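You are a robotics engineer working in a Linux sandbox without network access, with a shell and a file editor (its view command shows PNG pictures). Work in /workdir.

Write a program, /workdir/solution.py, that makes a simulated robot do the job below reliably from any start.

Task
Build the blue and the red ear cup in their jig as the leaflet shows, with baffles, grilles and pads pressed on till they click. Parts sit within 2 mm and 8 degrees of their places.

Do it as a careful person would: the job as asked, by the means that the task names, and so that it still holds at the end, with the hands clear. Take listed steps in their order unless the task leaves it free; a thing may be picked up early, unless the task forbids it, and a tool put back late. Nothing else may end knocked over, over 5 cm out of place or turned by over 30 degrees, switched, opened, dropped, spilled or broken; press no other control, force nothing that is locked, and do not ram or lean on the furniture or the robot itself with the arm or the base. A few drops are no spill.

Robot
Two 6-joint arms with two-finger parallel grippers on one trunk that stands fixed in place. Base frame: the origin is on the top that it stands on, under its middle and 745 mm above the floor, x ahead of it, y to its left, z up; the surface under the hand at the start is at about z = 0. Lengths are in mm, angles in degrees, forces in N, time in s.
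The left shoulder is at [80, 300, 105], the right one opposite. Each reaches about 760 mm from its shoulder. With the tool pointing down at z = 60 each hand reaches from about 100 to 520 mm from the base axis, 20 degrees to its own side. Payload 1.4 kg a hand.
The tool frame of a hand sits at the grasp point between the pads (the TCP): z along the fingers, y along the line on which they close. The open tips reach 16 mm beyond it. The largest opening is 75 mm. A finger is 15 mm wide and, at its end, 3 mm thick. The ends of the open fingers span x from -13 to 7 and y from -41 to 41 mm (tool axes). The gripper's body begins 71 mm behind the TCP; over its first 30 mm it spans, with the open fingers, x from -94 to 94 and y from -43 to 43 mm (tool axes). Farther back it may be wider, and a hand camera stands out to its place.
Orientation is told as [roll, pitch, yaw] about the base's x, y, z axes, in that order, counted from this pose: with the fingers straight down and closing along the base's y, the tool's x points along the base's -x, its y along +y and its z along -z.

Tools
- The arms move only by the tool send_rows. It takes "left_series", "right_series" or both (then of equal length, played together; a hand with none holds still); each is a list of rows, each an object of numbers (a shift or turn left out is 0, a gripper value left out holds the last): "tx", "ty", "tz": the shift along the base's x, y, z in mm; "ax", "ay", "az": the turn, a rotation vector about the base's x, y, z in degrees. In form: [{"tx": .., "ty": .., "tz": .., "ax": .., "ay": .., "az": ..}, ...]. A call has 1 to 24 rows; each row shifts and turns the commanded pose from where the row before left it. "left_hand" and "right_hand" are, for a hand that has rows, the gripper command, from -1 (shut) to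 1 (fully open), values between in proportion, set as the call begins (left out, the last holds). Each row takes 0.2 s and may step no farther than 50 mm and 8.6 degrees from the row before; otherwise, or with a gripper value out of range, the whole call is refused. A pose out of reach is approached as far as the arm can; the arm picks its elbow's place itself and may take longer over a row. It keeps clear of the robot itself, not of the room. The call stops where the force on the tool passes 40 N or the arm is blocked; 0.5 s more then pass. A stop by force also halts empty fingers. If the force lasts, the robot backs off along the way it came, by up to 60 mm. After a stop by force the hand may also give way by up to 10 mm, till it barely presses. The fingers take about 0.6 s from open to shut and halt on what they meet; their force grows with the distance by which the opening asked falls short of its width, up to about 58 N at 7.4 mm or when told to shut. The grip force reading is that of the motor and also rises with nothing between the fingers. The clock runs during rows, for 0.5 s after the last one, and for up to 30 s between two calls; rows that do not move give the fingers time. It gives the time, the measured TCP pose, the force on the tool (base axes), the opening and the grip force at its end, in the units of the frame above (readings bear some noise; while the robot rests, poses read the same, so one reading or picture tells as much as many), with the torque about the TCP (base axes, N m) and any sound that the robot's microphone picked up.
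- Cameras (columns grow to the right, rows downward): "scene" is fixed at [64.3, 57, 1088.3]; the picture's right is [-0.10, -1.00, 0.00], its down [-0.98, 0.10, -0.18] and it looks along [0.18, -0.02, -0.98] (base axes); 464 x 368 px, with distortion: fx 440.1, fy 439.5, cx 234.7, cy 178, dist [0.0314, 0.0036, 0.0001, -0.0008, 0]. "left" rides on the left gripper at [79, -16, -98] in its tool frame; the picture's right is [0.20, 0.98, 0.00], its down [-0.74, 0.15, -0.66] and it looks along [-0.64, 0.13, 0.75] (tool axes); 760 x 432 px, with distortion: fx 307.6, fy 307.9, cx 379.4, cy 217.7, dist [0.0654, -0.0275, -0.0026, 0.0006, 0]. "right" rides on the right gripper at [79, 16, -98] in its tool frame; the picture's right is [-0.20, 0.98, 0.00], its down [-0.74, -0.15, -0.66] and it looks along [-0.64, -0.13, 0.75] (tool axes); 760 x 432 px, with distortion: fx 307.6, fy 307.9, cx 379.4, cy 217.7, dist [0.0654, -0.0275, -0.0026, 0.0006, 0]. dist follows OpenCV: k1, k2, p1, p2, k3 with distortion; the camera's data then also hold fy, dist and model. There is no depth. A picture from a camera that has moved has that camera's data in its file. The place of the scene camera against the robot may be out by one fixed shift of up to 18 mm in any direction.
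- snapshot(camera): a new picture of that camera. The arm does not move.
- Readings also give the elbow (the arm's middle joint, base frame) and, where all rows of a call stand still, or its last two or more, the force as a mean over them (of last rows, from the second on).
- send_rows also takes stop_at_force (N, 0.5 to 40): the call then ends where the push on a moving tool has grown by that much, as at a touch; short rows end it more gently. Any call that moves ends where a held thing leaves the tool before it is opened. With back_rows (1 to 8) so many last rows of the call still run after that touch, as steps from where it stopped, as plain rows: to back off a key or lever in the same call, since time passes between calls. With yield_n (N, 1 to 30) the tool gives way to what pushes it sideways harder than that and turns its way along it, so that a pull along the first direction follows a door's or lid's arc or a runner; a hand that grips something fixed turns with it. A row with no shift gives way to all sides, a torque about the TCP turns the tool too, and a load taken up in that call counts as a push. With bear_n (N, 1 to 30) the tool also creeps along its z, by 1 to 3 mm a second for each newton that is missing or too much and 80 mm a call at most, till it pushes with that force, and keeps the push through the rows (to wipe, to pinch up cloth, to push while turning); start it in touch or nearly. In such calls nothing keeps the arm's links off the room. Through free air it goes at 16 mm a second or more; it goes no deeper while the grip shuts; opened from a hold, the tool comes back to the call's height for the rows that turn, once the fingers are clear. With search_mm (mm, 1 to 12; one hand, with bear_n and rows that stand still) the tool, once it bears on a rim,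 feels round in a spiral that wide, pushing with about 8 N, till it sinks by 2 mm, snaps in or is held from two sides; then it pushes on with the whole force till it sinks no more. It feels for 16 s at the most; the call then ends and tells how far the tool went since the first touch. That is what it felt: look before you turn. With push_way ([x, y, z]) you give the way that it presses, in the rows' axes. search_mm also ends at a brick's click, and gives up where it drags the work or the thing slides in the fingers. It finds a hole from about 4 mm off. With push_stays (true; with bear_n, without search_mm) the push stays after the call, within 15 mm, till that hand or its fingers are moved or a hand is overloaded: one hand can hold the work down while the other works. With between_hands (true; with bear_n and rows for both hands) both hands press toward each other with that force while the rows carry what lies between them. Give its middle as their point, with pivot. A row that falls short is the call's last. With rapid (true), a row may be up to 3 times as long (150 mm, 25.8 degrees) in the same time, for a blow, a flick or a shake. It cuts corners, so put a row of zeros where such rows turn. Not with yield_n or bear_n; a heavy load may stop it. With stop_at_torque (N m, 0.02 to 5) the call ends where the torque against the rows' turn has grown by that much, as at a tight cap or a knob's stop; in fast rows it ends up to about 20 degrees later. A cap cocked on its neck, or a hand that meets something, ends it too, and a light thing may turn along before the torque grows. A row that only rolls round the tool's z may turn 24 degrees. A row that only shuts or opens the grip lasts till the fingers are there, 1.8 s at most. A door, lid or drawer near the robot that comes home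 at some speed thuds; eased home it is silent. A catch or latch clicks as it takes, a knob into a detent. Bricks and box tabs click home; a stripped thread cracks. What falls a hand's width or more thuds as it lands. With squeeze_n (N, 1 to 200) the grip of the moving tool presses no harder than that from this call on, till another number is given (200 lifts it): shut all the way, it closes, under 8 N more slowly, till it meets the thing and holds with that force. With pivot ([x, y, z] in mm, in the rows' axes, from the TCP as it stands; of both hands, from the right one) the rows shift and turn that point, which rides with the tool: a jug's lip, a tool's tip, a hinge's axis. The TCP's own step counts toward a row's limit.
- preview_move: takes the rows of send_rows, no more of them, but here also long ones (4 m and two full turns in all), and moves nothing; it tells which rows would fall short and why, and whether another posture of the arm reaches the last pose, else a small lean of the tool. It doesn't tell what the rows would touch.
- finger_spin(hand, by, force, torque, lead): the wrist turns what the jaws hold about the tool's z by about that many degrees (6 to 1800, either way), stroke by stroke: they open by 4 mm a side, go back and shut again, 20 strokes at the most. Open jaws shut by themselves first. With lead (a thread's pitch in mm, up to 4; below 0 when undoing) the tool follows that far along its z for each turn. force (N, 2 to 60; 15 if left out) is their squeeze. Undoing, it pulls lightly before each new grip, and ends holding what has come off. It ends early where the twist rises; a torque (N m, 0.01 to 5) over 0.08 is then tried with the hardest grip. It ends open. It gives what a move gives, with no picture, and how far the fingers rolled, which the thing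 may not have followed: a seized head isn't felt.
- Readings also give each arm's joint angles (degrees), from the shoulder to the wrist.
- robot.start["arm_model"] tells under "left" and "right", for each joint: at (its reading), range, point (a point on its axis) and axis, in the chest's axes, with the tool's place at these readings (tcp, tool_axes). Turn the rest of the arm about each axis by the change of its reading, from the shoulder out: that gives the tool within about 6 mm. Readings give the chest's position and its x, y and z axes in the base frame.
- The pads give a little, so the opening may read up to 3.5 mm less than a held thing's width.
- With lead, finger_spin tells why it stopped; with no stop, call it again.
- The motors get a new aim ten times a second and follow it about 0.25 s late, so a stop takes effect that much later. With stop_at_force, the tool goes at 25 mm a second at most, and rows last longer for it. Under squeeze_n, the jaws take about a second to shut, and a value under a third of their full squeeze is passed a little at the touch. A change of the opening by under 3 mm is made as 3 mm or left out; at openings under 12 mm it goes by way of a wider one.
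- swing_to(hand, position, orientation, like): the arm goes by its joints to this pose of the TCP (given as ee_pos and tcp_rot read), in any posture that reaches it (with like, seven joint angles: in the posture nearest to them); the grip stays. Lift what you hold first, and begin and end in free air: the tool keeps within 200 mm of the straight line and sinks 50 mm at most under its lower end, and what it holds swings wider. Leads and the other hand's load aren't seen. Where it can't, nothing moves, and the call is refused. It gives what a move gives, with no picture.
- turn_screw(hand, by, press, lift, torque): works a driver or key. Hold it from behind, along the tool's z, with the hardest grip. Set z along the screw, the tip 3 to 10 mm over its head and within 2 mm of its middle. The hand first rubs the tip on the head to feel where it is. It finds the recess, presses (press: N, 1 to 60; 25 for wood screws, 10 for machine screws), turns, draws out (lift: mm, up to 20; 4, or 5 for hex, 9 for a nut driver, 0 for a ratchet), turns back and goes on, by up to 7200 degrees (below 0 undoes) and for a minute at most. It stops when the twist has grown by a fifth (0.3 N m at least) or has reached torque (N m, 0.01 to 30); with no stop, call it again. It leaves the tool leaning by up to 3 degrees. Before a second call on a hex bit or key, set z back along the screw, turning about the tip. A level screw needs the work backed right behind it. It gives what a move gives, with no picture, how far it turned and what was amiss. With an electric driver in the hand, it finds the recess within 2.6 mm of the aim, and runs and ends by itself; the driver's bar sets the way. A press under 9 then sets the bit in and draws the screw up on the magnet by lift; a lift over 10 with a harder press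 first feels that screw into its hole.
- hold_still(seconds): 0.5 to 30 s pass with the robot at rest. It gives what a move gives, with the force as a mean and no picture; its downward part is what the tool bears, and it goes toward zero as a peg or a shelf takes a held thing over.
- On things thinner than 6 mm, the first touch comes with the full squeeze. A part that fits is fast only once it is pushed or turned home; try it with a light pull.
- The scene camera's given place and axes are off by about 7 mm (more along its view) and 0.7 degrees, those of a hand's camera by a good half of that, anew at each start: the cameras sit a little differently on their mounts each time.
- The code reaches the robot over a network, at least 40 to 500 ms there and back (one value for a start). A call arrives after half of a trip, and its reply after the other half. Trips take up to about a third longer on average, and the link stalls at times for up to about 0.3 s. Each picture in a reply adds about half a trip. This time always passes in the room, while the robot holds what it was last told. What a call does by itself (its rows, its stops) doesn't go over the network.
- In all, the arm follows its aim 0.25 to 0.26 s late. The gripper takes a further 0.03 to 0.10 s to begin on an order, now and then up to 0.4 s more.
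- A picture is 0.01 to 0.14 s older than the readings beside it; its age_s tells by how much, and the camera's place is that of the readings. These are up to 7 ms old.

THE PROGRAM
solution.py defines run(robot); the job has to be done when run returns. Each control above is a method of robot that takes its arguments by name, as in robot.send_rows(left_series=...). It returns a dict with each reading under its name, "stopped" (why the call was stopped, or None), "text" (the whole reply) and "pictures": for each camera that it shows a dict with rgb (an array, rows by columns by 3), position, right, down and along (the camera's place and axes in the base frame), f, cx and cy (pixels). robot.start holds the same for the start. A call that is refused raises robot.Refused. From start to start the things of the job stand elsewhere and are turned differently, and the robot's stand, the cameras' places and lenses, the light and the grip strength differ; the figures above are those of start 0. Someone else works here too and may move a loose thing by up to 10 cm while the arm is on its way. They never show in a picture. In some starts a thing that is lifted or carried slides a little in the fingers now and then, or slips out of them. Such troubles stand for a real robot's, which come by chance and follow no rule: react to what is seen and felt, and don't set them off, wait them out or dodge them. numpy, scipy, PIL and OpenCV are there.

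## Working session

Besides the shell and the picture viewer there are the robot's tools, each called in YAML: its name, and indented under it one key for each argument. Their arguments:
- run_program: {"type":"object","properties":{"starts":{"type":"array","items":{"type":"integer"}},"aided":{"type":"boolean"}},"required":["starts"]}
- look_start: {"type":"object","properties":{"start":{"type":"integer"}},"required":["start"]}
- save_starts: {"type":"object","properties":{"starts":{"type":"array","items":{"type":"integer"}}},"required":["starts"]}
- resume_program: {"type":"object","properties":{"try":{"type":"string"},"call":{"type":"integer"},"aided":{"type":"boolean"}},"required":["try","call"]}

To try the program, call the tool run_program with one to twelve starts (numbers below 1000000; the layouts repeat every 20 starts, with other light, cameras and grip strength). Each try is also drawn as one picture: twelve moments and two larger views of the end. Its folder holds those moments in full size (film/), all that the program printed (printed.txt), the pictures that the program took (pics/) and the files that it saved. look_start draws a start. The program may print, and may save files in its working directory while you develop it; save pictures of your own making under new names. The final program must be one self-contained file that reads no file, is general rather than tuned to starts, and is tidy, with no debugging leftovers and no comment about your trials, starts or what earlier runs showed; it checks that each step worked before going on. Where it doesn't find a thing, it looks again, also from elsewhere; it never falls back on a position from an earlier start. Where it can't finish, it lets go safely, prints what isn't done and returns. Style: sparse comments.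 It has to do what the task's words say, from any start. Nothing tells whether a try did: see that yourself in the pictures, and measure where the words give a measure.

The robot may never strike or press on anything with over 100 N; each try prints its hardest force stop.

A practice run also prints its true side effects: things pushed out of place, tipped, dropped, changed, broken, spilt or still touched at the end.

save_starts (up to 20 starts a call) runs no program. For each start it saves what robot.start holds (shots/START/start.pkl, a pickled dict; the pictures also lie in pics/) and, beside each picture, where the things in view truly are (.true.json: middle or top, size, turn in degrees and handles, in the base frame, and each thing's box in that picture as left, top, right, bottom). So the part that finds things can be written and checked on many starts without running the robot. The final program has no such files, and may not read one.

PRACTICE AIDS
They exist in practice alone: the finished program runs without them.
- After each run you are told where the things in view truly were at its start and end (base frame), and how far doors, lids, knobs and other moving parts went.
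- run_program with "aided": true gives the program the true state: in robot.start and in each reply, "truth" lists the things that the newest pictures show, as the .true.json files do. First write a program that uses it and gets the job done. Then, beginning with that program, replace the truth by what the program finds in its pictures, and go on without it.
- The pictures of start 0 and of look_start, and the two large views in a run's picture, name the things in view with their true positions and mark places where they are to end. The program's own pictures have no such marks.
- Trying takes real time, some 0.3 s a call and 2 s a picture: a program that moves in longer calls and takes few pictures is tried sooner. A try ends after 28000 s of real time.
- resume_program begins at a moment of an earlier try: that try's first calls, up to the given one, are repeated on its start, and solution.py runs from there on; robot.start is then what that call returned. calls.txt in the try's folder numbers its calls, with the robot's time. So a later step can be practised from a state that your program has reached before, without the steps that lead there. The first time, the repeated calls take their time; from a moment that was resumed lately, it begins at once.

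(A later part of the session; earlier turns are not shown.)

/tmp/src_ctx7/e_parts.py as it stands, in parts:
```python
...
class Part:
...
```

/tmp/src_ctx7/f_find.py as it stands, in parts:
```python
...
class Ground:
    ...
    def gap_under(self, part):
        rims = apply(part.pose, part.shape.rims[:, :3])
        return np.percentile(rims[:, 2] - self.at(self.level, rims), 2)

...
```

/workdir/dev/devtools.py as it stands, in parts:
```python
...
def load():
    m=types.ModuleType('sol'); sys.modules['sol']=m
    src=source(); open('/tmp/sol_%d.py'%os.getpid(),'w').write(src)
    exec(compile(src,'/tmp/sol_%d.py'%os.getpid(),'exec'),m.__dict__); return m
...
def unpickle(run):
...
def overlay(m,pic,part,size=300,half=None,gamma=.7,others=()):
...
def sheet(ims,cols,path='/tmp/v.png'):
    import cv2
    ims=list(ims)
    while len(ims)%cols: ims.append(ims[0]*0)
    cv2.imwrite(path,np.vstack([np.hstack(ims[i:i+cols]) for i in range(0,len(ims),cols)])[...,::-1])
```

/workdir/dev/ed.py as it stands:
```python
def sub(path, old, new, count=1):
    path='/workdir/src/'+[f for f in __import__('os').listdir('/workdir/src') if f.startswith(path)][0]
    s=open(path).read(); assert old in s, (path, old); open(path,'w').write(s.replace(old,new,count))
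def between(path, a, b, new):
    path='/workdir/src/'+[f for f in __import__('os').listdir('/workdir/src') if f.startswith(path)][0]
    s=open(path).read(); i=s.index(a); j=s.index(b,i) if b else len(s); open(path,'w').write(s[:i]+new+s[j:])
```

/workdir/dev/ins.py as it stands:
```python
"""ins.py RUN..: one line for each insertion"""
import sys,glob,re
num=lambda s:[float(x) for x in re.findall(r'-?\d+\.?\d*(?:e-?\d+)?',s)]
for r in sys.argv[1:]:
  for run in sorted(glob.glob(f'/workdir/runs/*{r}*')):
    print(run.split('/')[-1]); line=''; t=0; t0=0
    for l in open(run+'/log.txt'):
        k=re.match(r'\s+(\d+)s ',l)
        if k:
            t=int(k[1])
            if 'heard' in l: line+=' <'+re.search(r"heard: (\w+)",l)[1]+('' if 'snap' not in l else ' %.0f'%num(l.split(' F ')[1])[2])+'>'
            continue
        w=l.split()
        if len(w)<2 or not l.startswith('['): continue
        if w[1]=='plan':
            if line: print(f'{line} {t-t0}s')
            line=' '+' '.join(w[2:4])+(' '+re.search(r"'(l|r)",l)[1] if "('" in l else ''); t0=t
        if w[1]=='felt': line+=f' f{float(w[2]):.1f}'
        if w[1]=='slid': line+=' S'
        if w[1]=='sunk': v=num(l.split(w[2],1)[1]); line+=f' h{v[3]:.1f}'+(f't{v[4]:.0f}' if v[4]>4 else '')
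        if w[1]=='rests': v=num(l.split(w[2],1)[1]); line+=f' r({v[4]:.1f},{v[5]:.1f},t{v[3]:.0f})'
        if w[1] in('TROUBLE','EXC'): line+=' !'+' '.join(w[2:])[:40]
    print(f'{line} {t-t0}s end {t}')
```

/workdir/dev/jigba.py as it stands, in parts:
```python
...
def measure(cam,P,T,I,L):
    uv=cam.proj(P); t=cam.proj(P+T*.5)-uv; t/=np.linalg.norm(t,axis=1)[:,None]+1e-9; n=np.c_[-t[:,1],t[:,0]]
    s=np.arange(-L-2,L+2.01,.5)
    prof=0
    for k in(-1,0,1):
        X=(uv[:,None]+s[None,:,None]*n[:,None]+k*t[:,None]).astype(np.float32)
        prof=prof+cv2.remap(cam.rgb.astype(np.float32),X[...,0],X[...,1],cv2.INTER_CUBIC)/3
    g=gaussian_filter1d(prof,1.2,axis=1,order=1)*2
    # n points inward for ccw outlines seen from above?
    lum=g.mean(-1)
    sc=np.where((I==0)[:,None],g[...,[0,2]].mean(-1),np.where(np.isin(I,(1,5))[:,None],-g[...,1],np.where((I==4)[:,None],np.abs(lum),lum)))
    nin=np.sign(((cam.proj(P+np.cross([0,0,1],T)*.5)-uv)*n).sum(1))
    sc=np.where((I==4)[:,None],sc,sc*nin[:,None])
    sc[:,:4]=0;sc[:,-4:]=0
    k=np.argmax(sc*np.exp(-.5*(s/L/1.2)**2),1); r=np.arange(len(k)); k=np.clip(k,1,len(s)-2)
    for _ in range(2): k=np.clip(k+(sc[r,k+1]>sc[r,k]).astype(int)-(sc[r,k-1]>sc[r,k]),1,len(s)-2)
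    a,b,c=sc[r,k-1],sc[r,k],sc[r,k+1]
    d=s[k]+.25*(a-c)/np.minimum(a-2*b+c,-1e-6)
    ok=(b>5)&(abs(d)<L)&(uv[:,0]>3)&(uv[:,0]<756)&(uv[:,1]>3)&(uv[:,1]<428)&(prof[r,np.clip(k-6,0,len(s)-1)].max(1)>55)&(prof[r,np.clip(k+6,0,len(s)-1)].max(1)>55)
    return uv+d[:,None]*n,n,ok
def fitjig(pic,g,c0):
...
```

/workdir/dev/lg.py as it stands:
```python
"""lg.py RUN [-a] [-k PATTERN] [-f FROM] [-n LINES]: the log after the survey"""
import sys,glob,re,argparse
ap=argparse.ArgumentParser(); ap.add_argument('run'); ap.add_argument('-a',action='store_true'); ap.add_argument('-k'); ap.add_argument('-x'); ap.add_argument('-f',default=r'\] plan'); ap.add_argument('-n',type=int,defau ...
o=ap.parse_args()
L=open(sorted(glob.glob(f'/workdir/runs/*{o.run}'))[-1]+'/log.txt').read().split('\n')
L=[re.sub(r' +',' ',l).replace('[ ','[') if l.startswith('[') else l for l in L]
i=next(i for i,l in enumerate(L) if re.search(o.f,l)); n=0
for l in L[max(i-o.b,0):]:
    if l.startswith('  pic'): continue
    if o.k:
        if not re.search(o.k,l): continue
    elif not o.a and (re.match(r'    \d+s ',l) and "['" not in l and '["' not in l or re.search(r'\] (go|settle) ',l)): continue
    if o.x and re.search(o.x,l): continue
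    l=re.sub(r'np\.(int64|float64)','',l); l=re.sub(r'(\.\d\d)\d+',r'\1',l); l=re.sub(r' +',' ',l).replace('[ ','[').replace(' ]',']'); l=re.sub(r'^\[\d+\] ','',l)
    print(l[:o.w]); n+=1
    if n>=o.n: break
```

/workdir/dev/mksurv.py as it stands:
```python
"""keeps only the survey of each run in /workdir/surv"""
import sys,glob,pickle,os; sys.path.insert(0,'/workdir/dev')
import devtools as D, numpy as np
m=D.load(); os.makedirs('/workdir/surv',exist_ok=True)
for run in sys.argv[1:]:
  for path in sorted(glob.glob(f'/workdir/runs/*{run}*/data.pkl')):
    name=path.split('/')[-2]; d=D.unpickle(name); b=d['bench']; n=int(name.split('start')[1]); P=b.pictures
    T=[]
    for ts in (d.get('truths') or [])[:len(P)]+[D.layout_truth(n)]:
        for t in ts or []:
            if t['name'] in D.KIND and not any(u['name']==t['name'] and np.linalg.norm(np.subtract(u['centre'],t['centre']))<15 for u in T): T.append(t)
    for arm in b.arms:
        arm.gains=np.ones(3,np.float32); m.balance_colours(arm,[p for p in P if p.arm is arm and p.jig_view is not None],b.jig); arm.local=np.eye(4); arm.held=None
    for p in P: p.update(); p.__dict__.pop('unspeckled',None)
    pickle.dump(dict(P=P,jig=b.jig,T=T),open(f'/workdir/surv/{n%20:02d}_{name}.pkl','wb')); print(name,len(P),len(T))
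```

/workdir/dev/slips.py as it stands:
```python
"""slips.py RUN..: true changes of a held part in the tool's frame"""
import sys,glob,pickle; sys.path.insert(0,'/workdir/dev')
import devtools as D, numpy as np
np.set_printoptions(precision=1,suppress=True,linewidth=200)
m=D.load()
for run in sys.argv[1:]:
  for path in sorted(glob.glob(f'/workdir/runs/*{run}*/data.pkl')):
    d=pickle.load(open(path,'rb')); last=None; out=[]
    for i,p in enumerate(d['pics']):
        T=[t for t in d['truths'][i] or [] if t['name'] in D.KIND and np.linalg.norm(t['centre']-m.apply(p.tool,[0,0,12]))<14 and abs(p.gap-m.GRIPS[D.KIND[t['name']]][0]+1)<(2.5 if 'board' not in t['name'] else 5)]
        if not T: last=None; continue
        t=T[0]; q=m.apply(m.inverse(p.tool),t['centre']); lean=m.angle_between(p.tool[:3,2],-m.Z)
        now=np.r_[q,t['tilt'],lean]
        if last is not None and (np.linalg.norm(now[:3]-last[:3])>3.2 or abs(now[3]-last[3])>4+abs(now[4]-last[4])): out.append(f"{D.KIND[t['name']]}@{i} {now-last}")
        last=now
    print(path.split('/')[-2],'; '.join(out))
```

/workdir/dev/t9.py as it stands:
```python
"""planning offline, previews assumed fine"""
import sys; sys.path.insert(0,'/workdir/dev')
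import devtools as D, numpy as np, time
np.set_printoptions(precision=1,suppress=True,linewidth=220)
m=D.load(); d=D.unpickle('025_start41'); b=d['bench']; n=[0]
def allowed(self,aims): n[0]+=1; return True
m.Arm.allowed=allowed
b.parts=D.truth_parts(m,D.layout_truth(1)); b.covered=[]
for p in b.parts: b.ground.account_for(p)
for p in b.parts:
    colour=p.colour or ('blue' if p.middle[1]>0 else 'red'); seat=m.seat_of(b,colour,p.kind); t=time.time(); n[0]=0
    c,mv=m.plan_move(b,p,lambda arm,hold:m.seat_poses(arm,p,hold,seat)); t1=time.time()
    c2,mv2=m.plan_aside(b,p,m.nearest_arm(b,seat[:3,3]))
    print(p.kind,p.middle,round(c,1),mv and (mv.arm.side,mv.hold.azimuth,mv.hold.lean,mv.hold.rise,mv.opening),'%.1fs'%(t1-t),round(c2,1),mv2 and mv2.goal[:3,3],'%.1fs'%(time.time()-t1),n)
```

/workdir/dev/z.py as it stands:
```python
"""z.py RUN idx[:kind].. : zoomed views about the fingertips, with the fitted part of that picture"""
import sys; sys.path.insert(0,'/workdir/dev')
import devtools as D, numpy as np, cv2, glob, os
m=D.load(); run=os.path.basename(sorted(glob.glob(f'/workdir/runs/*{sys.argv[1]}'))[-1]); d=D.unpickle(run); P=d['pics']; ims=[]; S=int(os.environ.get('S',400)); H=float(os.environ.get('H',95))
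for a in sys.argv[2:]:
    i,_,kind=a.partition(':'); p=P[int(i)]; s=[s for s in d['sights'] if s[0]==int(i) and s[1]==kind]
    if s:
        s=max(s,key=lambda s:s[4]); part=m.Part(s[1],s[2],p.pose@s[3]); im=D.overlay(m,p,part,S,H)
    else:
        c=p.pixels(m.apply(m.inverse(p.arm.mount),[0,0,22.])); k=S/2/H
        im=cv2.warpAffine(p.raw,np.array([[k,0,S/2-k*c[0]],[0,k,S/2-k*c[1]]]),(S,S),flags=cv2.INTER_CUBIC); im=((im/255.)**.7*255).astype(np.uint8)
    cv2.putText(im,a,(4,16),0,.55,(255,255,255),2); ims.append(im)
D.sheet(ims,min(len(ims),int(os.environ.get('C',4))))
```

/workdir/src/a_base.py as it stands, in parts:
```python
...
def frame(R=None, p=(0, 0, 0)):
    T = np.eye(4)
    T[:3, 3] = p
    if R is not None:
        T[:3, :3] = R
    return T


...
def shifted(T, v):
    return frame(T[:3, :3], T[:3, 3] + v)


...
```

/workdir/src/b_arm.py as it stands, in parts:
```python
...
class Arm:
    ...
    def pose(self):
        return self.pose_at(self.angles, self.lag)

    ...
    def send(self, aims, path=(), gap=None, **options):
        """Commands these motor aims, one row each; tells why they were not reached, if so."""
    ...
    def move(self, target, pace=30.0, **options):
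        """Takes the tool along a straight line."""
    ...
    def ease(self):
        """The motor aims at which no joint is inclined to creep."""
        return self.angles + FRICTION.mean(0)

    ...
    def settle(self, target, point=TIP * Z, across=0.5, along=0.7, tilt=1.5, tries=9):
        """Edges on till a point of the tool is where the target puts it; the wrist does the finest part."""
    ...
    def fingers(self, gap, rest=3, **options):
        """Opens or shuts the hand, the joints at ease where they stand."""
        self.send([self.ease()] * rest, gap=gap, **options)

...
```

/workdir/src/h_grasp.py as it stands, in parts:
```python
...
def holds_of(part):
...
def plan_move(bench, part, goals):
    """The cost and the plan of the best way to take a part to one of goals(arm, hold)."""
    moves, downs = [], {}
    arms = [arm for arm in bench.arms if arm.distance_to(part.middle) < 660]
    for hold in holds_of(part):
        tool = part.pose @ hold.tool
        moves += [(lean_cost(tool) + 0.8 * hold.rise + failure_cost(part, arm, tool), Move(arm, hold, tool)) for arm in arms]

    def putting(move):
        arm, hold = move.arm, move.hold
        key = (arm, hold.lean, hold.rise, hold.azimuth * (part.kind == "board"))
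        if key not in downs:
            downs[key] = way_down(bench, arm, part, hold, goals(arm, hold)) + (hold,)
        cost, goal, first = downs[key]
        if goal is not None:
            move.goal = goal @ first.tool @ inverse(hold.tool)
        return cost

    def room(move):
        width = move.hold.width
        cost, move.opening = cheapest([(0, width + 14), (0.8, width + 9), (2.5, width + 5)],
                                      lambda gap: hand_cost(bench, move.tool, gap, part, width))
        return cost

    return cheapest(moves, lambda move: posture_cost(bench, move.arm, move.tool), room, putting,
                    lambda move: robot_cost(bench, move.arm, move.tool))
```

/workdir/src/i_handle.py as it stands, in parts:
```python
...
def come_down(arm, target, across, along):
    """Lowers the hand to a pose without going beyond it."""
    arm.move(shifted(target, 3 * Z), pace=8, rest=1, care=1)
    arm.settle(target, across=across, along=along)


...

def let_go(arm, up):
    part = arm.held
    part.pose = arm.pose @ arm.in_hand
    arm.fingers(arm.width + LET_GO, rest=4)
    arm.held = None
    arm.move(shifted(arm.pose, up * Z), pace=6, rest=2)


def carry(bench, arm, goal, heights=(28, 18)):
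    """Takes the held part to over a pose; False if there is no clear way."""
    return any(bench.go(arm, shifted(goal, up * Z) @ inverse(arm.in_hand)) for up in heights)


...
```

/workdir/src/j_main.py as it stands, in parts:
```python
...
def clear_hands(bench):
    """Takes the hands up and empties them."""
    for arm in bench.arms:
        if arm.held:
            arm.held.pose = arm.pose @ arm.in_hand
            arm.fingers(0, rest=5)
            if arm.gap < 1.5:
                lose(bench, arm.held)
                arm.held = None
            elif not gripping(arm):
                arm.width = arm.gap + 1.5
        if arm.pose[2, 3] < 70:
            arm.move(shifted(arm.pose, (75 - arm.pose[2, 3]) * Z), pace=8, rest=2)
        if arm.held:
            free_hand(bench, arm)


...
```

```bash
cd /workdir && python dev/ins.py 028_; python dev/lg.py 028_start56 -f "plan board" -k "plan|TROUBLE|found|sight (board|grille).*" -n 400 | grep -B3 -A6 TROUBLE | cut -c1-170 | head -90
```

```text
028_start53
 shell blue l S h1.0 r(-0.4,-0.1,t0) 73s
 aside board r 47s
 shell red r h-1.4 r(0.3,-1.3,t0) 58s
 lens blue l f-0.3 h0.7 r(-0.2,1.0,t0) 74s
 lens red r f0.5 h0.3 r(0.2,0.5,t0) 74s
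 board blue r f0.2 h0.1 r(0.6,-0.2,t0) 68s
 board red r 0s
 aside board r S 47s
 board red r S f-0.1 h0.2 r(0.6,-0.1,t0) 59s
 baffle blue l h1.7 r(0.2,1.5,t0) <snap 22> r(-0.5,1.1,t0) 72s
 baffle red r S h0.4 r(0.3,0.4,t0) <snap 24> r(0.2,-0.1,t0) 78s
 driver blue l f-1.3 h3.2 r(-0.3,1.5,t0) 70s
 driver red r f-0.8 h0.2 r(0.3,0.1,t0) 70s
 grille blue l S h2.8 r(0.2,2.0,t0) <snap 21> r(-0.1,0.9,t0) 95s
 grille red r h1.8 r(0.1,1.2,t0) <snap 22> r(-0.0,0.5,t0) 72s
 pad blue l S h2.1 r(-0.2,1.9,t0) <snap 24> r(-0.1,1.0,t0) 80s
 pad red r h-0.2 r(0.0,1.8,t0) <snap 22> r(-0.1,1.1,t0) 78s end 1331
028_start54
 shell blue l S h0.1 r(-0.4,-1.7,t0) 76s
 aside pad r 32s
 shell red r S h-0.8 r(0.4,-1.9,t1) 41s
 lens blue l !the right arm was stopped (stopped in ro 11s
 lens blue l f0.6 h0.4 r(-0.3,0.2,t0) 54s
 lens red r S f0.1 h0.5 r(0.2,0.5,t0) 51s
 board blue l f-0.1 h0.3 r(0.4,0.1,t0) 67s
 board red r f0.1 h-0.2 r(0.7,-0.2,t0) 49s
 baffle blue l h1.7 r(-0.2,0.8,t0) <snap 24> r(-0.4,-1.4,t0) 53s
 baffle red r S h-0.1 r(-0.0,-0.7,t2) <snap 22> r(0.0,-1.8,t0) 53s
 driver blue l f-0.7 h1.4 r(0.5,0.7,t0) 51s
 driver red l S f0.6 h1.1 r(0.1,1.2,t0) r(0.5,0.9,t0) 97s
 grille blue l S h2.0 r(0.1,2.1,t0) <snap 28> r(-0.1,2.5,t0) r(-0.0,0.8,t0) 55s
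 grille red r h5.3 h1.2 r(0.3,1.7,t0) <snap 21> r(-0.1,0.8,t0) 57s
 pad blue l h0.9 r(0.0,1.8,t0) <snap 18> r(0.1,0.9,t0) 59s
 pad red r S h1.4 r(0.3,2.0,t0) <snap 22> r(0.2,0.9,t0) 63s end 1025
028_start55
 aside driver l S 57s
 shell blue l S h0.3 r(-0.3,-1.0,t0) 37s
 aside driver r 33s
 shell red l h0.2 r(-0.0,-1.9,t1) 46s
 lens blue 0s
 aside lens l S 40s
 lens blue l f0.3 h0.5 r(-0.2,0.1,t0) 49s
 lens red l f0.7 h0.4 r(0.0,0.4,t0) 45s
 board blue l f0.3 h-0.1 r(-0.3,-0.4,t0) 42s
 board red r 0s
 aside board r S 37s
 board red r f0.8 h-0.1 r(-0.1,-0.2,t0) 44s
 baffle blue l h2.3 r(0.0,0.5,t0) <snap 28> r(0.2,-2.1,t0) 59s
 baffle red r h1.9 r(-0.1,0.7,t0) <snap 27> r(0.3,-0.3,t0) 53s
 driver blue l f-0.6 h1.1 r(0.4,0.5,t0) 52s
 driver red r f-0.5 h1.7 r(0.5,0.7,t0) 51s
 grille blue l h1.8 r(-0.2,1.7,t0) <snap 28> r(-0.0,2.3,t0) r(0.0,0.5,t0) 62s
 grille red r h1.8 r(0.1,1.3,t0) <snap 28> r(0.1,0.6,t0) 71s
 pad blue l h1.8 r(-0.1,2.1,t0) <snap 23> r(-0.2,1.2,t0) 62s
 pad red r S h0.7 r(-0.0,2.2,t0) <snap 24> r(0.1,1.0,t0) 72s end 1067
028_start56
 shell blue l h0.8 r(-0.1,-1.0,t0) 46s
 shell red r h-0.1 r(0.2,-1.6,t0) 39s
 lens blue l f1.1 h0.4 r(0.2,0.4,t0) 64s
 lens red r f0.7 h0.4 r(0.2,0.4,t0) 51s
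 board blue l !a board is not where it was 11s
 board blue r f0.3 h0.1 r(0.5,-0.1,t0) 69s
 board red l S f-0.4 h0.2 r(0.2,-0.2,t0) r(-0.7,0.2,t0) 75s
 baffle blue l h1.7 r(-0.1,1.6,t0) <snap 23> r(-0.2,0.0,t0) 57s
 baffle red r h1.1 r(-0.1,1.2,t0) <snap 23> r(0.3,0.7,t0) 63s
 driver blue l 0s
 aside driver l 44s
 driver blue l f-0.9 h0.9 r(0.4,0.6,t0) 48s
 driver red r S f-1.6 h1.9 r(0.5,0.6,t0) 60s
 grille blue l h2.0 r(0.1,1.4,t0) <snap 27> r(-0.1,0.7,t0) 67s
 grille red 0s
 aside grille !a grille is not where it was 31s
 grille red 0s
 aside grille !a grille is not where it was 29s
 grille red 0s
 aside grille !a grille is not where it was 28s
 grille red 0s
 aside grille !a grille is not where it was !Traceback (most recent call last): 0s end 1067
plan board blue [214. 314. 8.] 2.5 ('left', 270, 4)
 sight board pic 104 agr 0.00 at [214.5 314.3 8.1] tilt 0.6 moved [0. 0. 0.] TRUE [243.0, 379.0, 7.0] t0 y-157.0
TROUBLE a board is not where it was
plan board blue [433. -109. 8.] 1.7 ('right', 0, 9)
 sight board pic 105 agr 0.95 at [433.1 -109.5 7.7] tilt 0.2 moved [0.4 -0.3 -0.2] TRUE [430.0, -110.0, 7.0] t0 y-152.0
 sight board pic 106 agr 0.84 at [433.3 -108.9 7.7] tilt 0.4 moved [0.3 0.6 -0.] TRUE [430.0, -110.0, 7.0] t0 y-152.0
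 sight board pic 107 agr 0.65 at [432.3 -109.2 26.9] tilt 0.4 moved [-0.4 0. -0.1] TRUE [431.0, -110.0, 26.0] t1 y-153.0
 sight board pic 107 agr 0.68 at [432.1 -109.2 27.1] tilt 1.2 moved [-0.6 -0.1 0.1] TRUE [431.0, -110.0, 26.0] t1 y-153.0
 sight board pic 108 agr 0.67 at [293.6 17.7 58.6] tilt 0.6 moved [0. 0. -0.] TRUE [294.0, 18.0, 59.0] t1 y-90.0
--
 sight grille pic 178 agr 0.63 at [298.5 16.2 40.5] tilt 0.9 moved [1. -0.4 -1.] TRUE [296.0, 17.0, 41.0] t0 y-112.0
plan grille red [317. -287. 9.] inf None
plan aside grille [317. -287. 9.] None
TROUBLE a grille is not where it was
found grille None [317. -286.9 8.3] 4 0.81
plan grille red [317. -287. 8.] inf None
plan aside grille [317. -287. 8.] None
TROUBLE a grille is not where it was
found grille None [316.8 -287.3 7.8] 4 0.83
plan grille red [317. -287. 8.] inf None
plan aside grille [317. -287. 8.] None
TROUBLE a grille is not where it was
found grille None [317. -287.1 7.9] 3 0.82
plan grille red [317. -287. 8.] inf None
plan aside grille [317. -287. 8.] None
TROUBLE a grille is not where it was
 return move_aside(bench, other, None if other is part else plan_aside(bench, other)[1])
 trace("TROUBLE", trouble) # DEV
```

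```bash
cd /workdir && python dev/lg.py 028_start54 -a -f "TROUBLE" -b 16 -n 24 -w 260; grep -n "heard" runs/028_start5*/log.txt | grep -v snap | cut -c1-200 | head; python dev/slips.py 028_start53 028_start54 028_start55 | tail -30
```

```text
anchor 147 0.81 [0.17 -0.06 -0.04 0.07 -0.07 -0.04]
 sight shell pic 67 agr 0.77 at [296. -87.2 20.2] tilt 1.0 moved [-0.1 -0. 0.3] TRUE [296.0, -88.0, 21.0] t1 y28.0
 sight shell pic 67 agr 0.82 at [296.8 -86.7 19.4] tilt 0.2 moved [0.8 0.6 -0.5] TRUE [296.0, -88.0, 21.0] t1 y28.0
held [0.1 0.1 -0.3 -0. -0.5 0.] [0.9 0.82]
sunk shell 0 [-0.79 -1.05 -0.77] 1.5
 303s r n4 tip [295.8 -87.3 10.8] F [3.9 3.6 -0.9] gap 63.7 {'right_hand': 0.65} 
 305s r n6 tip [294.7 -87.9 11.2] F [-3.8 -3.9 -16.4] gap 63.7 
anchor 150 0.82 [-1.24 -0.68 0.52 -0.24 0.16 0.]
 sight shell pic 68 agr 0.57 at [296.8 -86.5 19.3] tilt 0.3 moved [0.1 -0.3 -1.4] TRUE [297.0, -88.0, 20.0] t0 y28.0
 sight shell pic 68 agr 0.67 at [296.6 -86.8 20.1] tilt 3.4 moved [-0.7 -0.9 -2.6] TRUE [297.0, -88.0, 20.0] t0 y28.0
 sight shell pic 68 agr 0.74 at [296.6 -86.8 19.3] tilt 0.6 moved [0.7 0.6 -0.6] TRUE [297.0, -88.0, 20.0] t0 y28.0
rests shell [-0.04 -0.48 -1.36] 0.6 0.42 -1.94 0
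plan lens blue [386. 251. 12.] 3.7 ('left', (345), 13)
 316s r n13 tip [308.9 -160.4 73.1] F [0.8 1.6 -0.2] gap 60.8 ['stopped in row 5 (right hand): the held thing left the tool; the commanded pose is now the measured one']
TROUBLE the right arm was stopped (stopped in row 5 (right hand): the held thing left the tool; the commanded pose is now the measured one)
plan lens blue [386. 251. 12.] 3.7 ('left', (345), 13)
regained left [0. 0. 0.] [-0.09 0.26 -0.58 -0.04 -0.06 -0.11]
regained right [0. 0. 0.] [0.02 -0.02 -0.01 -0.08 0.09 0.01]
 330s r n8 tip [255. -335.2 128.2] F [4.5 -1.7 3.1] gap 60.8 
go right [257. -335. 140.] 9.54 6
 332s l n7 tip [385.3 246.5 48.9] F [-4.6 0.1 -1.5] gap 32.1 {'left_hand': -0.14} 
go left [384. 251. 67.] 40.94 5
 sight lens pic 69 agr 0.93 at [386.7 250.1 12.1] tilt 0.3 moved [0.4 -1.4 -0.3] TRUE [386.0, 250.0, 11.0] t0 y21.0
 sight baffle pic 69 agr 0.84 at [400.2 309.9 17.8] tilt 1.1 moved [0.6 -1. 0.] TRUE [399.0, 310.0, 18.0] t0 y-90.0
028_start53 board@56 [  0.2  -0.5   0.3 -19.   -6.3]
028_start54 baffle@187 [ 0.5  1.  12.3 -2.  -1.7]
028_start55 driver@47 [-2.4  2.8  1.1  1.  -0.6]; driver@60 [ -0.5  -2.5   1.  -33.   -5.3]; lens@76 [ -1.    1.2  -0.9 -37.   21.3]; lens@81 [ 3.  -2.6 -1.2  0.  -0.8]; board@112 [  1.    1.1  -0.5 -19.   -8. ]; baffle@202 [-0.4 -0.2 13.9 -1.   1.3]
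```

```bash
cd /workdir && grep -n "sight grille" runs/028_start56/log.txt | tail -3; grep -n "pic [0-9]* right" runs/028_start56/log.txt | tail -4;  cat > /tmp/a.py <<'E'
import sys; sys.path.insert(0,'dev')
import devtools as D, numpy as np, cv2
m=D.load(); d=D.unpickle('028_start56'); P=d['pics']; b=d['bench']
part=m.Part('grille',None,m.frame(None,[317,-287,4.4]))
ims=[D.overlay(m,p,part,400,110) for p in P[-3:]]
g=b.ground; c=g.cells[...,:2]; i,j=np.rint((np.array([317,-287])-g.low)/2).astype(int)
w=np.stack([g.fixed*20,g.unknown*200,g.level*20],-1)[i-40:i+40,j-40:j+40][::-1,::-1].clip(0,255).astype(np.uint8)
ims.append(cv2.resize(w,(400,400),interpolation=0)); D.sheet(ims,4); print(g.gap_under(part))
E
python /tmp/a.py
```

```text
1395:  sight grille pic 178 agr 0.58 at [297.7  16.7  40.6] tilt 0.0 moved [ 0.3 -0.2 -0. ] TRUE [296.0, 17.0, 41.0] t0 y-112.0
1396:  sight grille pic 178 agr 0.66 at [298.4  16.3  41. ] tilt 0.9 moved [ 1.1 -0.5 -1.7] TRUE [296.0, 17.0, 41.0] t0 y-112.0
1397:  sight grille pic 178 agr 0.63 at [298.5  16.2  40.5] tilt 0.9 moved [ 1.  -0.4 -1. ] TRUE [296.0, 17.0, 41.0] t0 y-112.0
1428:  pic 184 right
1436:  pic 185 right
1439:  pic 186 right
1443:  pic 187 right
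-1.5999999999999996
```

View /tmp/v.png

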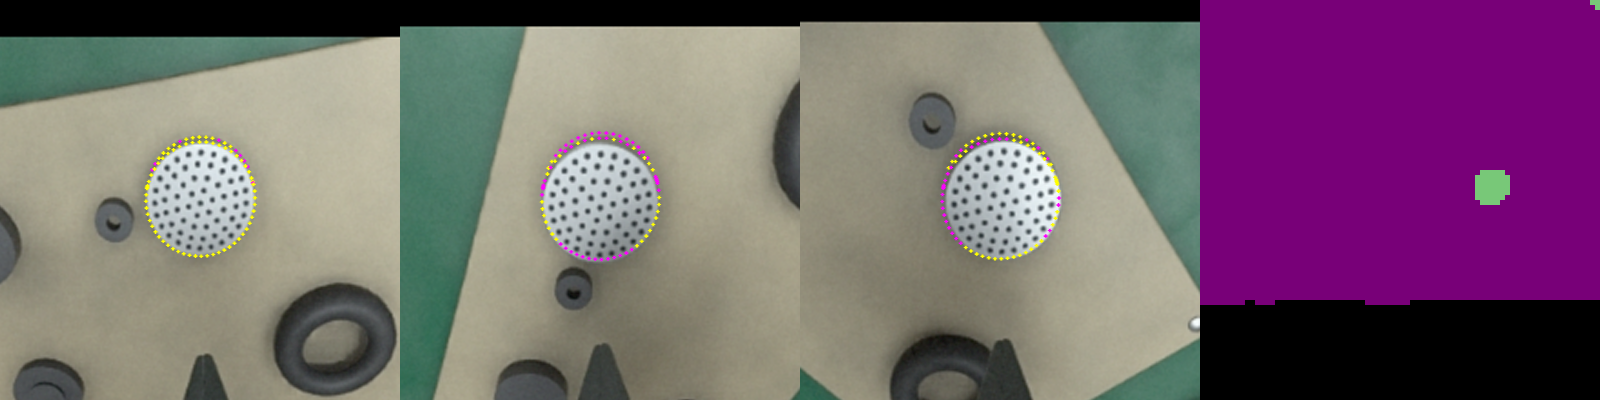

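```bash
cd /workdir && python dev/lg.py 028_start54 -a -f "plan shell red" -n 62 -w 150; grep -n "sunk shell" -A2 runs/02[678]*/log.txt | grep -v "sunk\|^--" | sed 's/runs.//; s/log.txt//' | cut -c1-100
```

```text
plan shell red [451. -25. 13.] 0.9 ('right', (75), 9)
 269s r n12 tip [455.3 -27.8 55.8] F [-8.6 -7.1 -3.5] gap 69.4 {'right_hand': 0.86} 
go right [451. -26. 68.] 10.74 10
 sight shell pic 59 agr 0.98 at [451.4 -23.7 13.8] tilt 0.5 moved [0.1 1.5 0.3] TRUE [452.0, -26.0, 12.0] t0 y61.0
 sight driver pic 59 agr 0.84 at [467.8 63.5 6.2] tilt 0.3 moved [0.9 3.8 -0.3] TRUE [468.0, 60.0, 6.0] t0 y-82.0
 271s r n5 tip [450.5 -25.7 24.3] F [7.9 4.6 1.2] gap 69.4 
 sight shell pic 60 agr 0.97 at [452.2 -24.7 13.8] tilt 0.6 moved [0.7 -1. 0.] TRUE [452.0, -26.0, 12.0] t0 y61.0
 273s r n3 tip [452.6 -24.2 16.3] F [6.9 4.8 3.2] gap 69.4 
 274s r n2 tip [453.7 -23.3 16.4] F [-2.5 -1.1 -1.2] gap 69.4 
 275s r n2 tip [453.1 -23.5 15.8] F [-6.7 -4.4 -2.8] gap 69.4 
 276s r n2 tip [453. -23.5 14.6] F [-5.9 -3.4 -2.] gap 69.4 
 277s r n2 tip [452.9 -23.5 14.7] F [-2.5 -1.7 -0.5] gap 69.4 
 278s r n2 tip [452.9 -23.6 14.7] F [-5.8 -3.3 -1.] gap 69.4 
 279s r n2 tip [453. -23.5 14.6] F [0. -1.1 0.4] gap 69.4 
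 280s r n2 tip [452.9 -23.5 14.4] F [-1.4 -1.7 -0.6] gap 69.4 
 281s r n2 tip [452.7 -23.3 14.4] F [-7.5 -3.4 -1.7] gap 69.4 
 282s r n2 tip [452.3 -23.7 10.2] F [2. 1. -0.1] gap 69.4 
settle right 9 [0.16 0.21 2.53 0.35 -0.77 -0.29]
miss [-0.2 -0.2 -2.5 -0.4 0.8 0.3]
 284s r n7 tip [452.4 -23.7 10.3] F [2.4 2.1 1.] gap 54.8 {'squeeze_n': 20, 'right_hand': -1.0} 
gripped shell 56 54.8
 286s r n5 tip [454.4 -22.3 33.2] F [-8.1 -4.8 -1.] gap 54.8 
 sight shell pic 61 agr 0.87 at [453.5 -23.5 36.4] tilt 0.9 moved [-0.4 -0.3 -0.5] TRUE [453.0, -24.0, 35.0] t0 y62.0
 sight shell pic 61 agr 0.84 at [453.7 -23.4 36.3] tilt 1.0 moved [-0.2 -0.2 -0.6] TRUE [453.0, -24.0, 35.0] t0 y62.0
slid [0.4 0.3 0.4 0.3 0.1 -0.] [1. 0.84]
 289s r n10 tip [297.7 -87.1 40.9] F [0.6 -1.2 2.7] gap 54.8 
go right [296. -87. 59.] 34.91 8
anchor 162 0.83 [0.04 0.17 0.56 -0.07 0.03 0.14]
 sight shell pic 62 agr 0.89 at [296.4 -87.9 43.4] tilt 0.4 moved [-0. -0. -0.1] TRUE [297.0, -89.0, 43.0] t1 y29.0
 sight shell pic 62 agr 0.87 at [296.4 -87.9 43.3] tilt 0.5 moved [-0. -0. -0.2] TRUE [297.0, -89.0, 43.0] t1 y29.0
held [0. -0. 0.1 0.1 0.2 -0.] [1.02 0.87]
 290s r n4 tip [298.5 -86.5 26.8] F [0.6 -0.2 2.3] gap 54.8 
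settle right 0 [-0.49 0.84 -0.13 0. -0.2 0.16]
anchor 153 0.8 [-0.04 -0.09 0.34 -0.06 0.02 -0.07]
 sight shell pic 63 agr 0.83 at [297.3 -87.2 29.7] tilt 0.2 moved [-0.1 -0.2 0.2] TRUE [298.0, -88.0, 30.0] t1 y29.0
 sight shell pic 63 agr 0.80 at [297.2 -87.3 29.8] tilt 0.4 moved [-0.1 -0.3 0.3] TRUE [298.0, -88.0, 30.0] t1 y29.0
held [0.2 -0.1 -0.2 0.2 0.1 -0.] [0.96 0.8]
 292s r n2 tip [298.7 -84.6 23.1] F [1.8 1.9 -1.7] gap 54.8 
 293s r n2 tip [298.6 -84.8 23.] F [-0.9 0.3 -0.4] gap 54.8 
settle right 2 [-0.02 -0.16 0.67 0.23 -0.32 0.63]
anchor 156 0.81 [-0.33 0.4 -0.21 -0.01 0.06 0.06]
 sight shell pic 64 agr 0.88 at [297.7 -86.2 26.7] tilt 0.4 moved [-0.1 -0.1 0.1] TRUE [298.0, -87.0, 27.0] t1 y28.0
 sight shell pic 64 agr 0.87 at [297.6 -86.2 26.7] tilt 0.4 moved [-0.1 -0.1 0.1] TRUE [298.0, -87.0, 27.0] t1 y28.0
held [0.1 -0. -0.1 0.1 0.1 -0.] [1.01 0.87]
aim [0. 0. 0.] [0.48 -0.32 0.] 5.95 0.3
 294s r n2 tip [298.4 -84.7 23.3] F [0.8 1.1 0.1] gap 54.8 
 295s r n2 tip [298.9 -85.3 23.3] F [1.2 1. 0.5] gap 54.8 
 296s r n2 tip [298.6 -84.9 23.3] F [0.2 0.7 -0.3] gap 54.8 
settle right 3 [-0.01 -0.14 0.38 0.11 -0.36 1.71]
anchor 164 0.86 [0.21 -0.48 0.48 -0.1 0.12 -0.1]
 sight shell pic 65 agr 0.87 at [297.2 -85.4 26.4] tilt 0.2 moved [-0.1 -0. 0.1] TRUE [297.0, -86.0, 27.0] t1 y27.0
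 sight shell pic 65 agr 0.87 at [297.2 -85.4 26.4] tilt 0.3 moved [-0.1 -0.1 0.1] TRUE [297.0, -86.0, 27.0] t1 y27.0
held [0.1 0. -0.1 -0. 0. -0.] [1. 0.87]
aim [0. 0. 0.] [0.17 0.63 0.] 5.57 0.2
 298s r n2 tip [298.5 -85.1 23.] F [0.8 1.5 -1.2] gap 54.8 
settle right 1 [0.05 0.12 0.69 0.11 -0.21 0.96]
anchor 158 0.82 [-0.17 -0.03 -0.03 -0.04 0.05 0.02]
 sight shell pic 66 agr 0.85 at [297.3 -86. 26.3] tilt 0.2 moved [-0. -0.1 0.1] TRUE [298.0, -87.0, 27.0] t1 y28.0
 sight shell pic 66 agr 0.85 at [297.3 -86.1 26.4] tilt 0.2 moved [-0.1 -0.1 0.1] TRUE [298.0, -87.0, 27.0] t1 y28.0
held [0.1 -0. -0.1 0.1 0. -0.] [0.98 0.85]
aim [0. 0. 0.] [0.25 -0.04 0.] 5.57 0.2
 300s r n5 tip [297.4 -86.2 16.5] F [-4. -2.9 0.6] gap 54.8 
026_start45/-338-    304s l n4 tip [297.4 117.3  18.1] F [ 2.6 -2.5 -0.9] gap 61.9 {'left_hand': 0.6
026_start45/-339-    306s l n6 tip [296.5 116.8  38.1] F [-0.9 -0.3 -3.2] gap 61.9  
026_start45/-450-    389s r n4 tip [296.9  11.2  15.5] F [1.  2.1 0. ] gap 61.9 {'right_hand': 0.653
026_start45/-451-    391s r n6 tip [295.7  11.   33.3] F [-1.  -0.2 -3.4] gap 61.9  
026_start46/-284-    201s r n4 tip [297.2 -31.5  19.7] F [1.  1.  0.2] gap 61.5 {'right_hand': 0.653
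026_start46/-285-    203s r n6 tip [296.9 -31.6  38.9] F [-0.5 -0.6 -3.8] gap 61.5  
026_start46/-401-    277s r n4 tip [ 295.8 -137.1   17.5] F [ 1.3  1.1 -1.3] gap 62.0 {'right_hand':
026_start46/-402-    279s r n6 tip [ 294.8 -137.    38.3] F [ 0.3 -0.4 -3.2] gap 62.0  
026_start47/-269-    194s l n4 tip [295.7 117.   17.1] F [ 2.3 -1.8 -1.5] gap 61.6 {'left_hand': 0.6
026_start47/-270-    195s l n6 tip [296.1 116.   37.8] F [-0.5 -0.2 -3.3] gap 61.6  
026_start47/-336-    226s r n4 tip [296.4  11.5  17.6] F [-0.4 -1.5 -2.4] gap 61.6 {'right_hand': 0.
026_start47/-337-    228s r n6 tip [296.3  10.5  33.2] F [ 0.   0.8 -4.2] gap 61.6  
026_start48/-319-    256s l n4 tip [297.9  68.1  17. ] F [ 3.2 -1.5 -1.2] gap 61.9 {'left_hand': 0.6
026_start48/-320-    257s l n6 tip [297.3  69.   34.4] F [-0.4 -0.6 -3.5] gap 61.6  
026_start48/-421-    316s r n4 tip [296.9 -38.7  21. ] F [ 1.3  1.2 -1.3] gap 61.9 {'right_hand': 0.
026_start48/-422-    318s r n6 tip [297.5 -37.7  42.5] F [ 0.1 -1.3 -4.4] gap 61.9  
026_start48/-508-    362s r n4 tip [297.7 -38.   17.2] F [ 1.   1.1 -0.8] gap 62.3 {'right_hand': 0.
026_start48/-509-    364s r n6 tip [296.5 -38.7  38.1] F [ 0.3  0.2 -4.5] gap 62.3  
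027_start49/-323-    261s l n4 tip [297.5 168.4  18.7] F [-0.1 -0.2 -1.4] gap 61.9 {'left_hand': 0.6
027_start49/-324-    263s l n6 tip [297.3 168.4  38.9] F [-0.3 -1.2 -4.2] gap 61.9  
027_start49/-442-    338s r n4 tip [296.5  62.6  15.6] F [-1.  -0.6 -1.5] gap 62.2 {'right_hand': 0.
027_start49/-443-    340s r n6 tip [295.2  61.9  33.9] F [-5.5 -7.  -2.7] gap 62.2  
027_start50/-348-    334s r n4 tip [296.3  14.9  19.7] F [-0.3 -1.5 -1.9] gap 61.9 {'right_hand': 0.
027_start50/-349-    336s r n6 tip [296.7  15.2  38.4] F [-0.4  1.  -3.3] gap 61.9  
027_start50/-455-    410s r n4 tip [296.8 -87.5  18.4] F [2.2 2.4 0.5] gap 61.9 {'right_hand': 0.653
027_start50/-456-    412s r n6 tip [296.5 -87.4  36.4] F [ 1.1  0.  -4.5] gap 61.9  
027_start51/-314-    246s l n4 tip [295.7 117.1  21.6] F [ 0.4 -0.7 -0.2] gap 61.8 {'left_hand': 0.6
027_start51/-315-    248s l n6 tip [295.3 117.8  42.1] F [-0.1 -1.3 -3.9] gap 61.8  
027_start51/-425-    317s r n4 tip [296.5  10.8  17.8] F [ 1.3  2.1 -0.9] gap 62.1 {'right_hand': 0.
027_start51/-426-    319s r n6 tip [296.2   9.6  35.2] F [ 0.3 -0.3 -3.1] gap 62.1  
027_start52/-379-    276s l n4 tip [297.6 -84.9  22. ] F [ 2.3 -3.5  1.2] gap 62.4 {'left_hand': 0.6
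027_start52/-380-    278s l n6 tip [297.5 -84.6  45.1] F [-7.5 10.5 -2.2] gap 62.4  
027_start52/-450-    312s r n4 tip [ 295.2 -188.3   18.9] F [ 1.7  2.1 -0.2] gap 62.4 {'right_hand':
027_start52/-451-    313s r n6 tip [ 294.7 -188.9   38. ] F [ 0.2  0.7 -3.4] gap 62.4  
028_start53/-281-    287s l n4 tip [296.5  17.1  16.3] F [ 1.  -2.8 -0.6] gap 62.2 {'left_hand': 0.6
028_start53/-282-    289s l n6 tip [295.6  18.1  32.5] F [ 0.7 -0.8 -3.6] gap 62.2  
028_start53/-395-    392s r n4 tip [297.8 -87.4  14.7] F [ 2.5  0.9 -0.4] gap 61.9 {'right_hand': 0.
028_start53/-396-    394s r n6 tip [297.8 -87.2  32.4] F [-0.6  0.3 -3.7] gap 61.9  
028_start54/-298-    230s l n4 tip [297.   18.1  14.2] F [ 1.2 -1.5 -2. ] gap 62.1 {'left_hand': 0.6
028_start54/-299-    232s l n6 tip [294.8  20.8  32.9] F [ 0.4 -0.8 -2.9] gap 62.1  
028_start54/-426-    303s r n4 tip [295.8 -87.3  10.8] F [ 3.9  3.6 -0.9] gap 63.7 {'right_hand': 0.
028_start54/-427-    305s r n6 tip [294.7 -87.9  11.2] F [ -3.8  -3.9 -16.4] gap 63.7  
028_start55/-313-    247s l n4 tip [295.5 117.6  16.3] F [ 2.5 -1.6 -0.8] gap 61.9 {'left_hand': 0.6
028_start55/-314-    249s l n6 tip [294.8 118.3  33.7] F [-0.2 -1.3 -3.7] gap 61.9  
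028_start55/-454-    326s l n4 tip [297.5  13.2  16.1] F [ 2.7 -2.8  0.4] gap 62.1 {'left_hand': 0.6
028_start55/-455-    328s l n6 tip [297.5  13.4  36.1] F [-0.1 -0.1 -3.4] gap 62.1  
028_start56/-368-    329s l n4 tip [296.8  19.3  15.5] F [ 0.8 -2.6 -0.7] gap 61.7 {'left_hand': 0.6
028_start56/-369-    331s l n6 tip [295.1  20.3  30.1] F [ 0.3  0.  -3.4] gap 61.7  
028_start56/-437-    368s r n4 tip [298.9 -86.9  19.2] F [-1.5 -1.5 -1.2] gap 61.7 {'right_hand': 0.
028_start56/-438-    370s r n6 tip [300.6 -85.2  37.5] F [-0.3  0.  -4.3] gap 61.7  
```

```bash
cd /workdir && sed -n 414,428p runs/028_start54/log.txt | cut -c1-150; S=450 H=120 python dev/z.py 028_start54 66 67 68
```

```text
[259] held [ 0.1 -0.  -0.1  0.1  0.  -0. ] [0.98 0.85]
[259] aim [0. 0. 0.] [ 0.25 -0.04  0.  ] 5.57 0.2
    300s r n5 tip [297.4 -86.2  16.5] F [-4.  -2.9  0.6] gap 54.8  
[261] dipped 6.47 [-4.  -2.9  0.6]
    301s r n5 tip [297.4 -86.3  16.4] F [-5.  -4.1  4.9] gap 54.8  
[263] dipped 0.12 [-5.  -4.1  4.9]
  pic 67 right
[264] anchor 147 0.81 [ 0.17 -0.06 -0.04  0.07 -0.07 -0.04]
  sight shell pic 67 agr 0.77 at [296.  -87.2  20.2] tilt 1.0 moved [-0.1 -0.   0.3] TRUE [296.0, -88.0, 21.0] t1 y28.0
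  sight shell pic 67 agr 0.82 at [296.8 -86.7  19.4] tilt 0.2 moved [ 0.8  0.6 -0.5] TRUE [296.0, -88.0, 21.0] t1 y28.0
[264] held [ 0.1  0.1 -0.3 -0.  -0.5  0. ] [0.9  0.82]
[264] sunk shell 0 [-0.79 -1.05 -0.77] 1.5
    303s r n4 tip [295.8 -87.3  10.8] F [ 3.9  3.6 -0.9] gap 63.7 {'right_hand': 0.6533333333333333} 
    305s r n6 tip [294.7 -87.9  11.2] F [ -3.8  -3.9 -16.4] gap 63.7  
  pic 68 right
```

View /tmp/v.png

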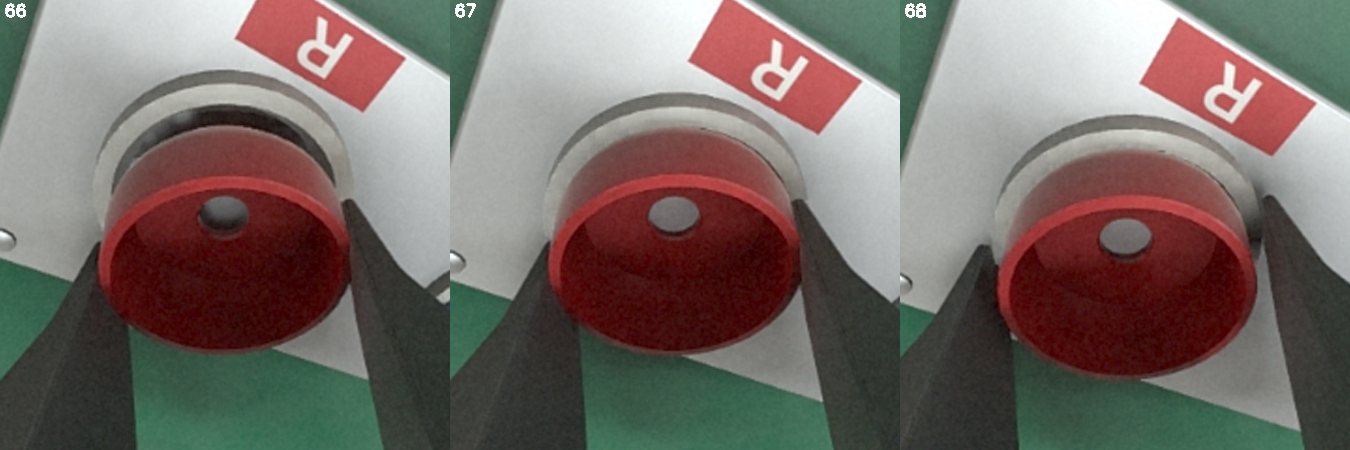

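```bash
cd /workdir && cat > /tmp/e.py <<'E'
from ed import *
between('i','def let_go','def carry','''def let_go(arm, up):
    """Stops leaning on the held part, opens and rises; opens wider if the fingers catch."""
    arm.send([arm.ease()] * 2)
    arm.held.pose, arm.held, low = arm.pose @ arm.in_hand, None, arm.pose[2, 3]
    for wider in (LET_GO, 2 * LET_GO):
        if arm.pose[2, 3] < low + up / 3:
            arm.fingers(arm.width + wider, rest=4)
            arm.move(shifted(arm.pose, up * Z), pace=6, rest=2)


''')
sub('i','''    arm.held.pose, arm.held, low = arm.pose @ arm.in_hand, None, arm.pose[2, 3]
''','''    arm.held.pose = arm.pose @ arm.in_hand
    arm.held, low = None, arm.pose[2, 3]
''')
sub('i','''    arm.move(shifted(target, 3 * Z), pace=8, rest=1, care=1)
    arm.settle(target, across=across, along=along)
''','''    for _ in range(2):
        arm.move(shifted(target, 3 * Z), pace=8, rest=1, care=1)
        if arm.settle(target, across=across, along=along) < 2.7:
            break
''')
sub('h','''    for hold in holds_of(part):
        tool = part.pose @ hold.tool
''','''    lying = shifted(part.pose, np.clip(-bench.ground.gap_under(part), 0, 3.5) * Z)
    for hold in holds_of(part):
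        tool = lying @ hold.tool
''')
E
PYTHONPATH=dev python /tmp/e.py; python dev/mksurv.py 028_ 027_ >/dev/null; python dev/t9.py | head -3
```

```text
shell [114.  128.   12.1] 0.9 ('left', np.int64(45), 4, 0, 70) 1.2s 0.9 [190.  -58.1   1. ] 1.6s [0]
lens [507.  291.    5.5] 0.8 ('left', np.int64(165), 13, 0, 32) 0.5s 0.5 [150.   -8.1   1. ] 0.9s [1]
driver [201.  23.   6.] 0.4 ('left', np.int64(240), 4, 0, 54) 0.4s 0.3 [192.  -38.1   1. ] 0.8s [0]
```

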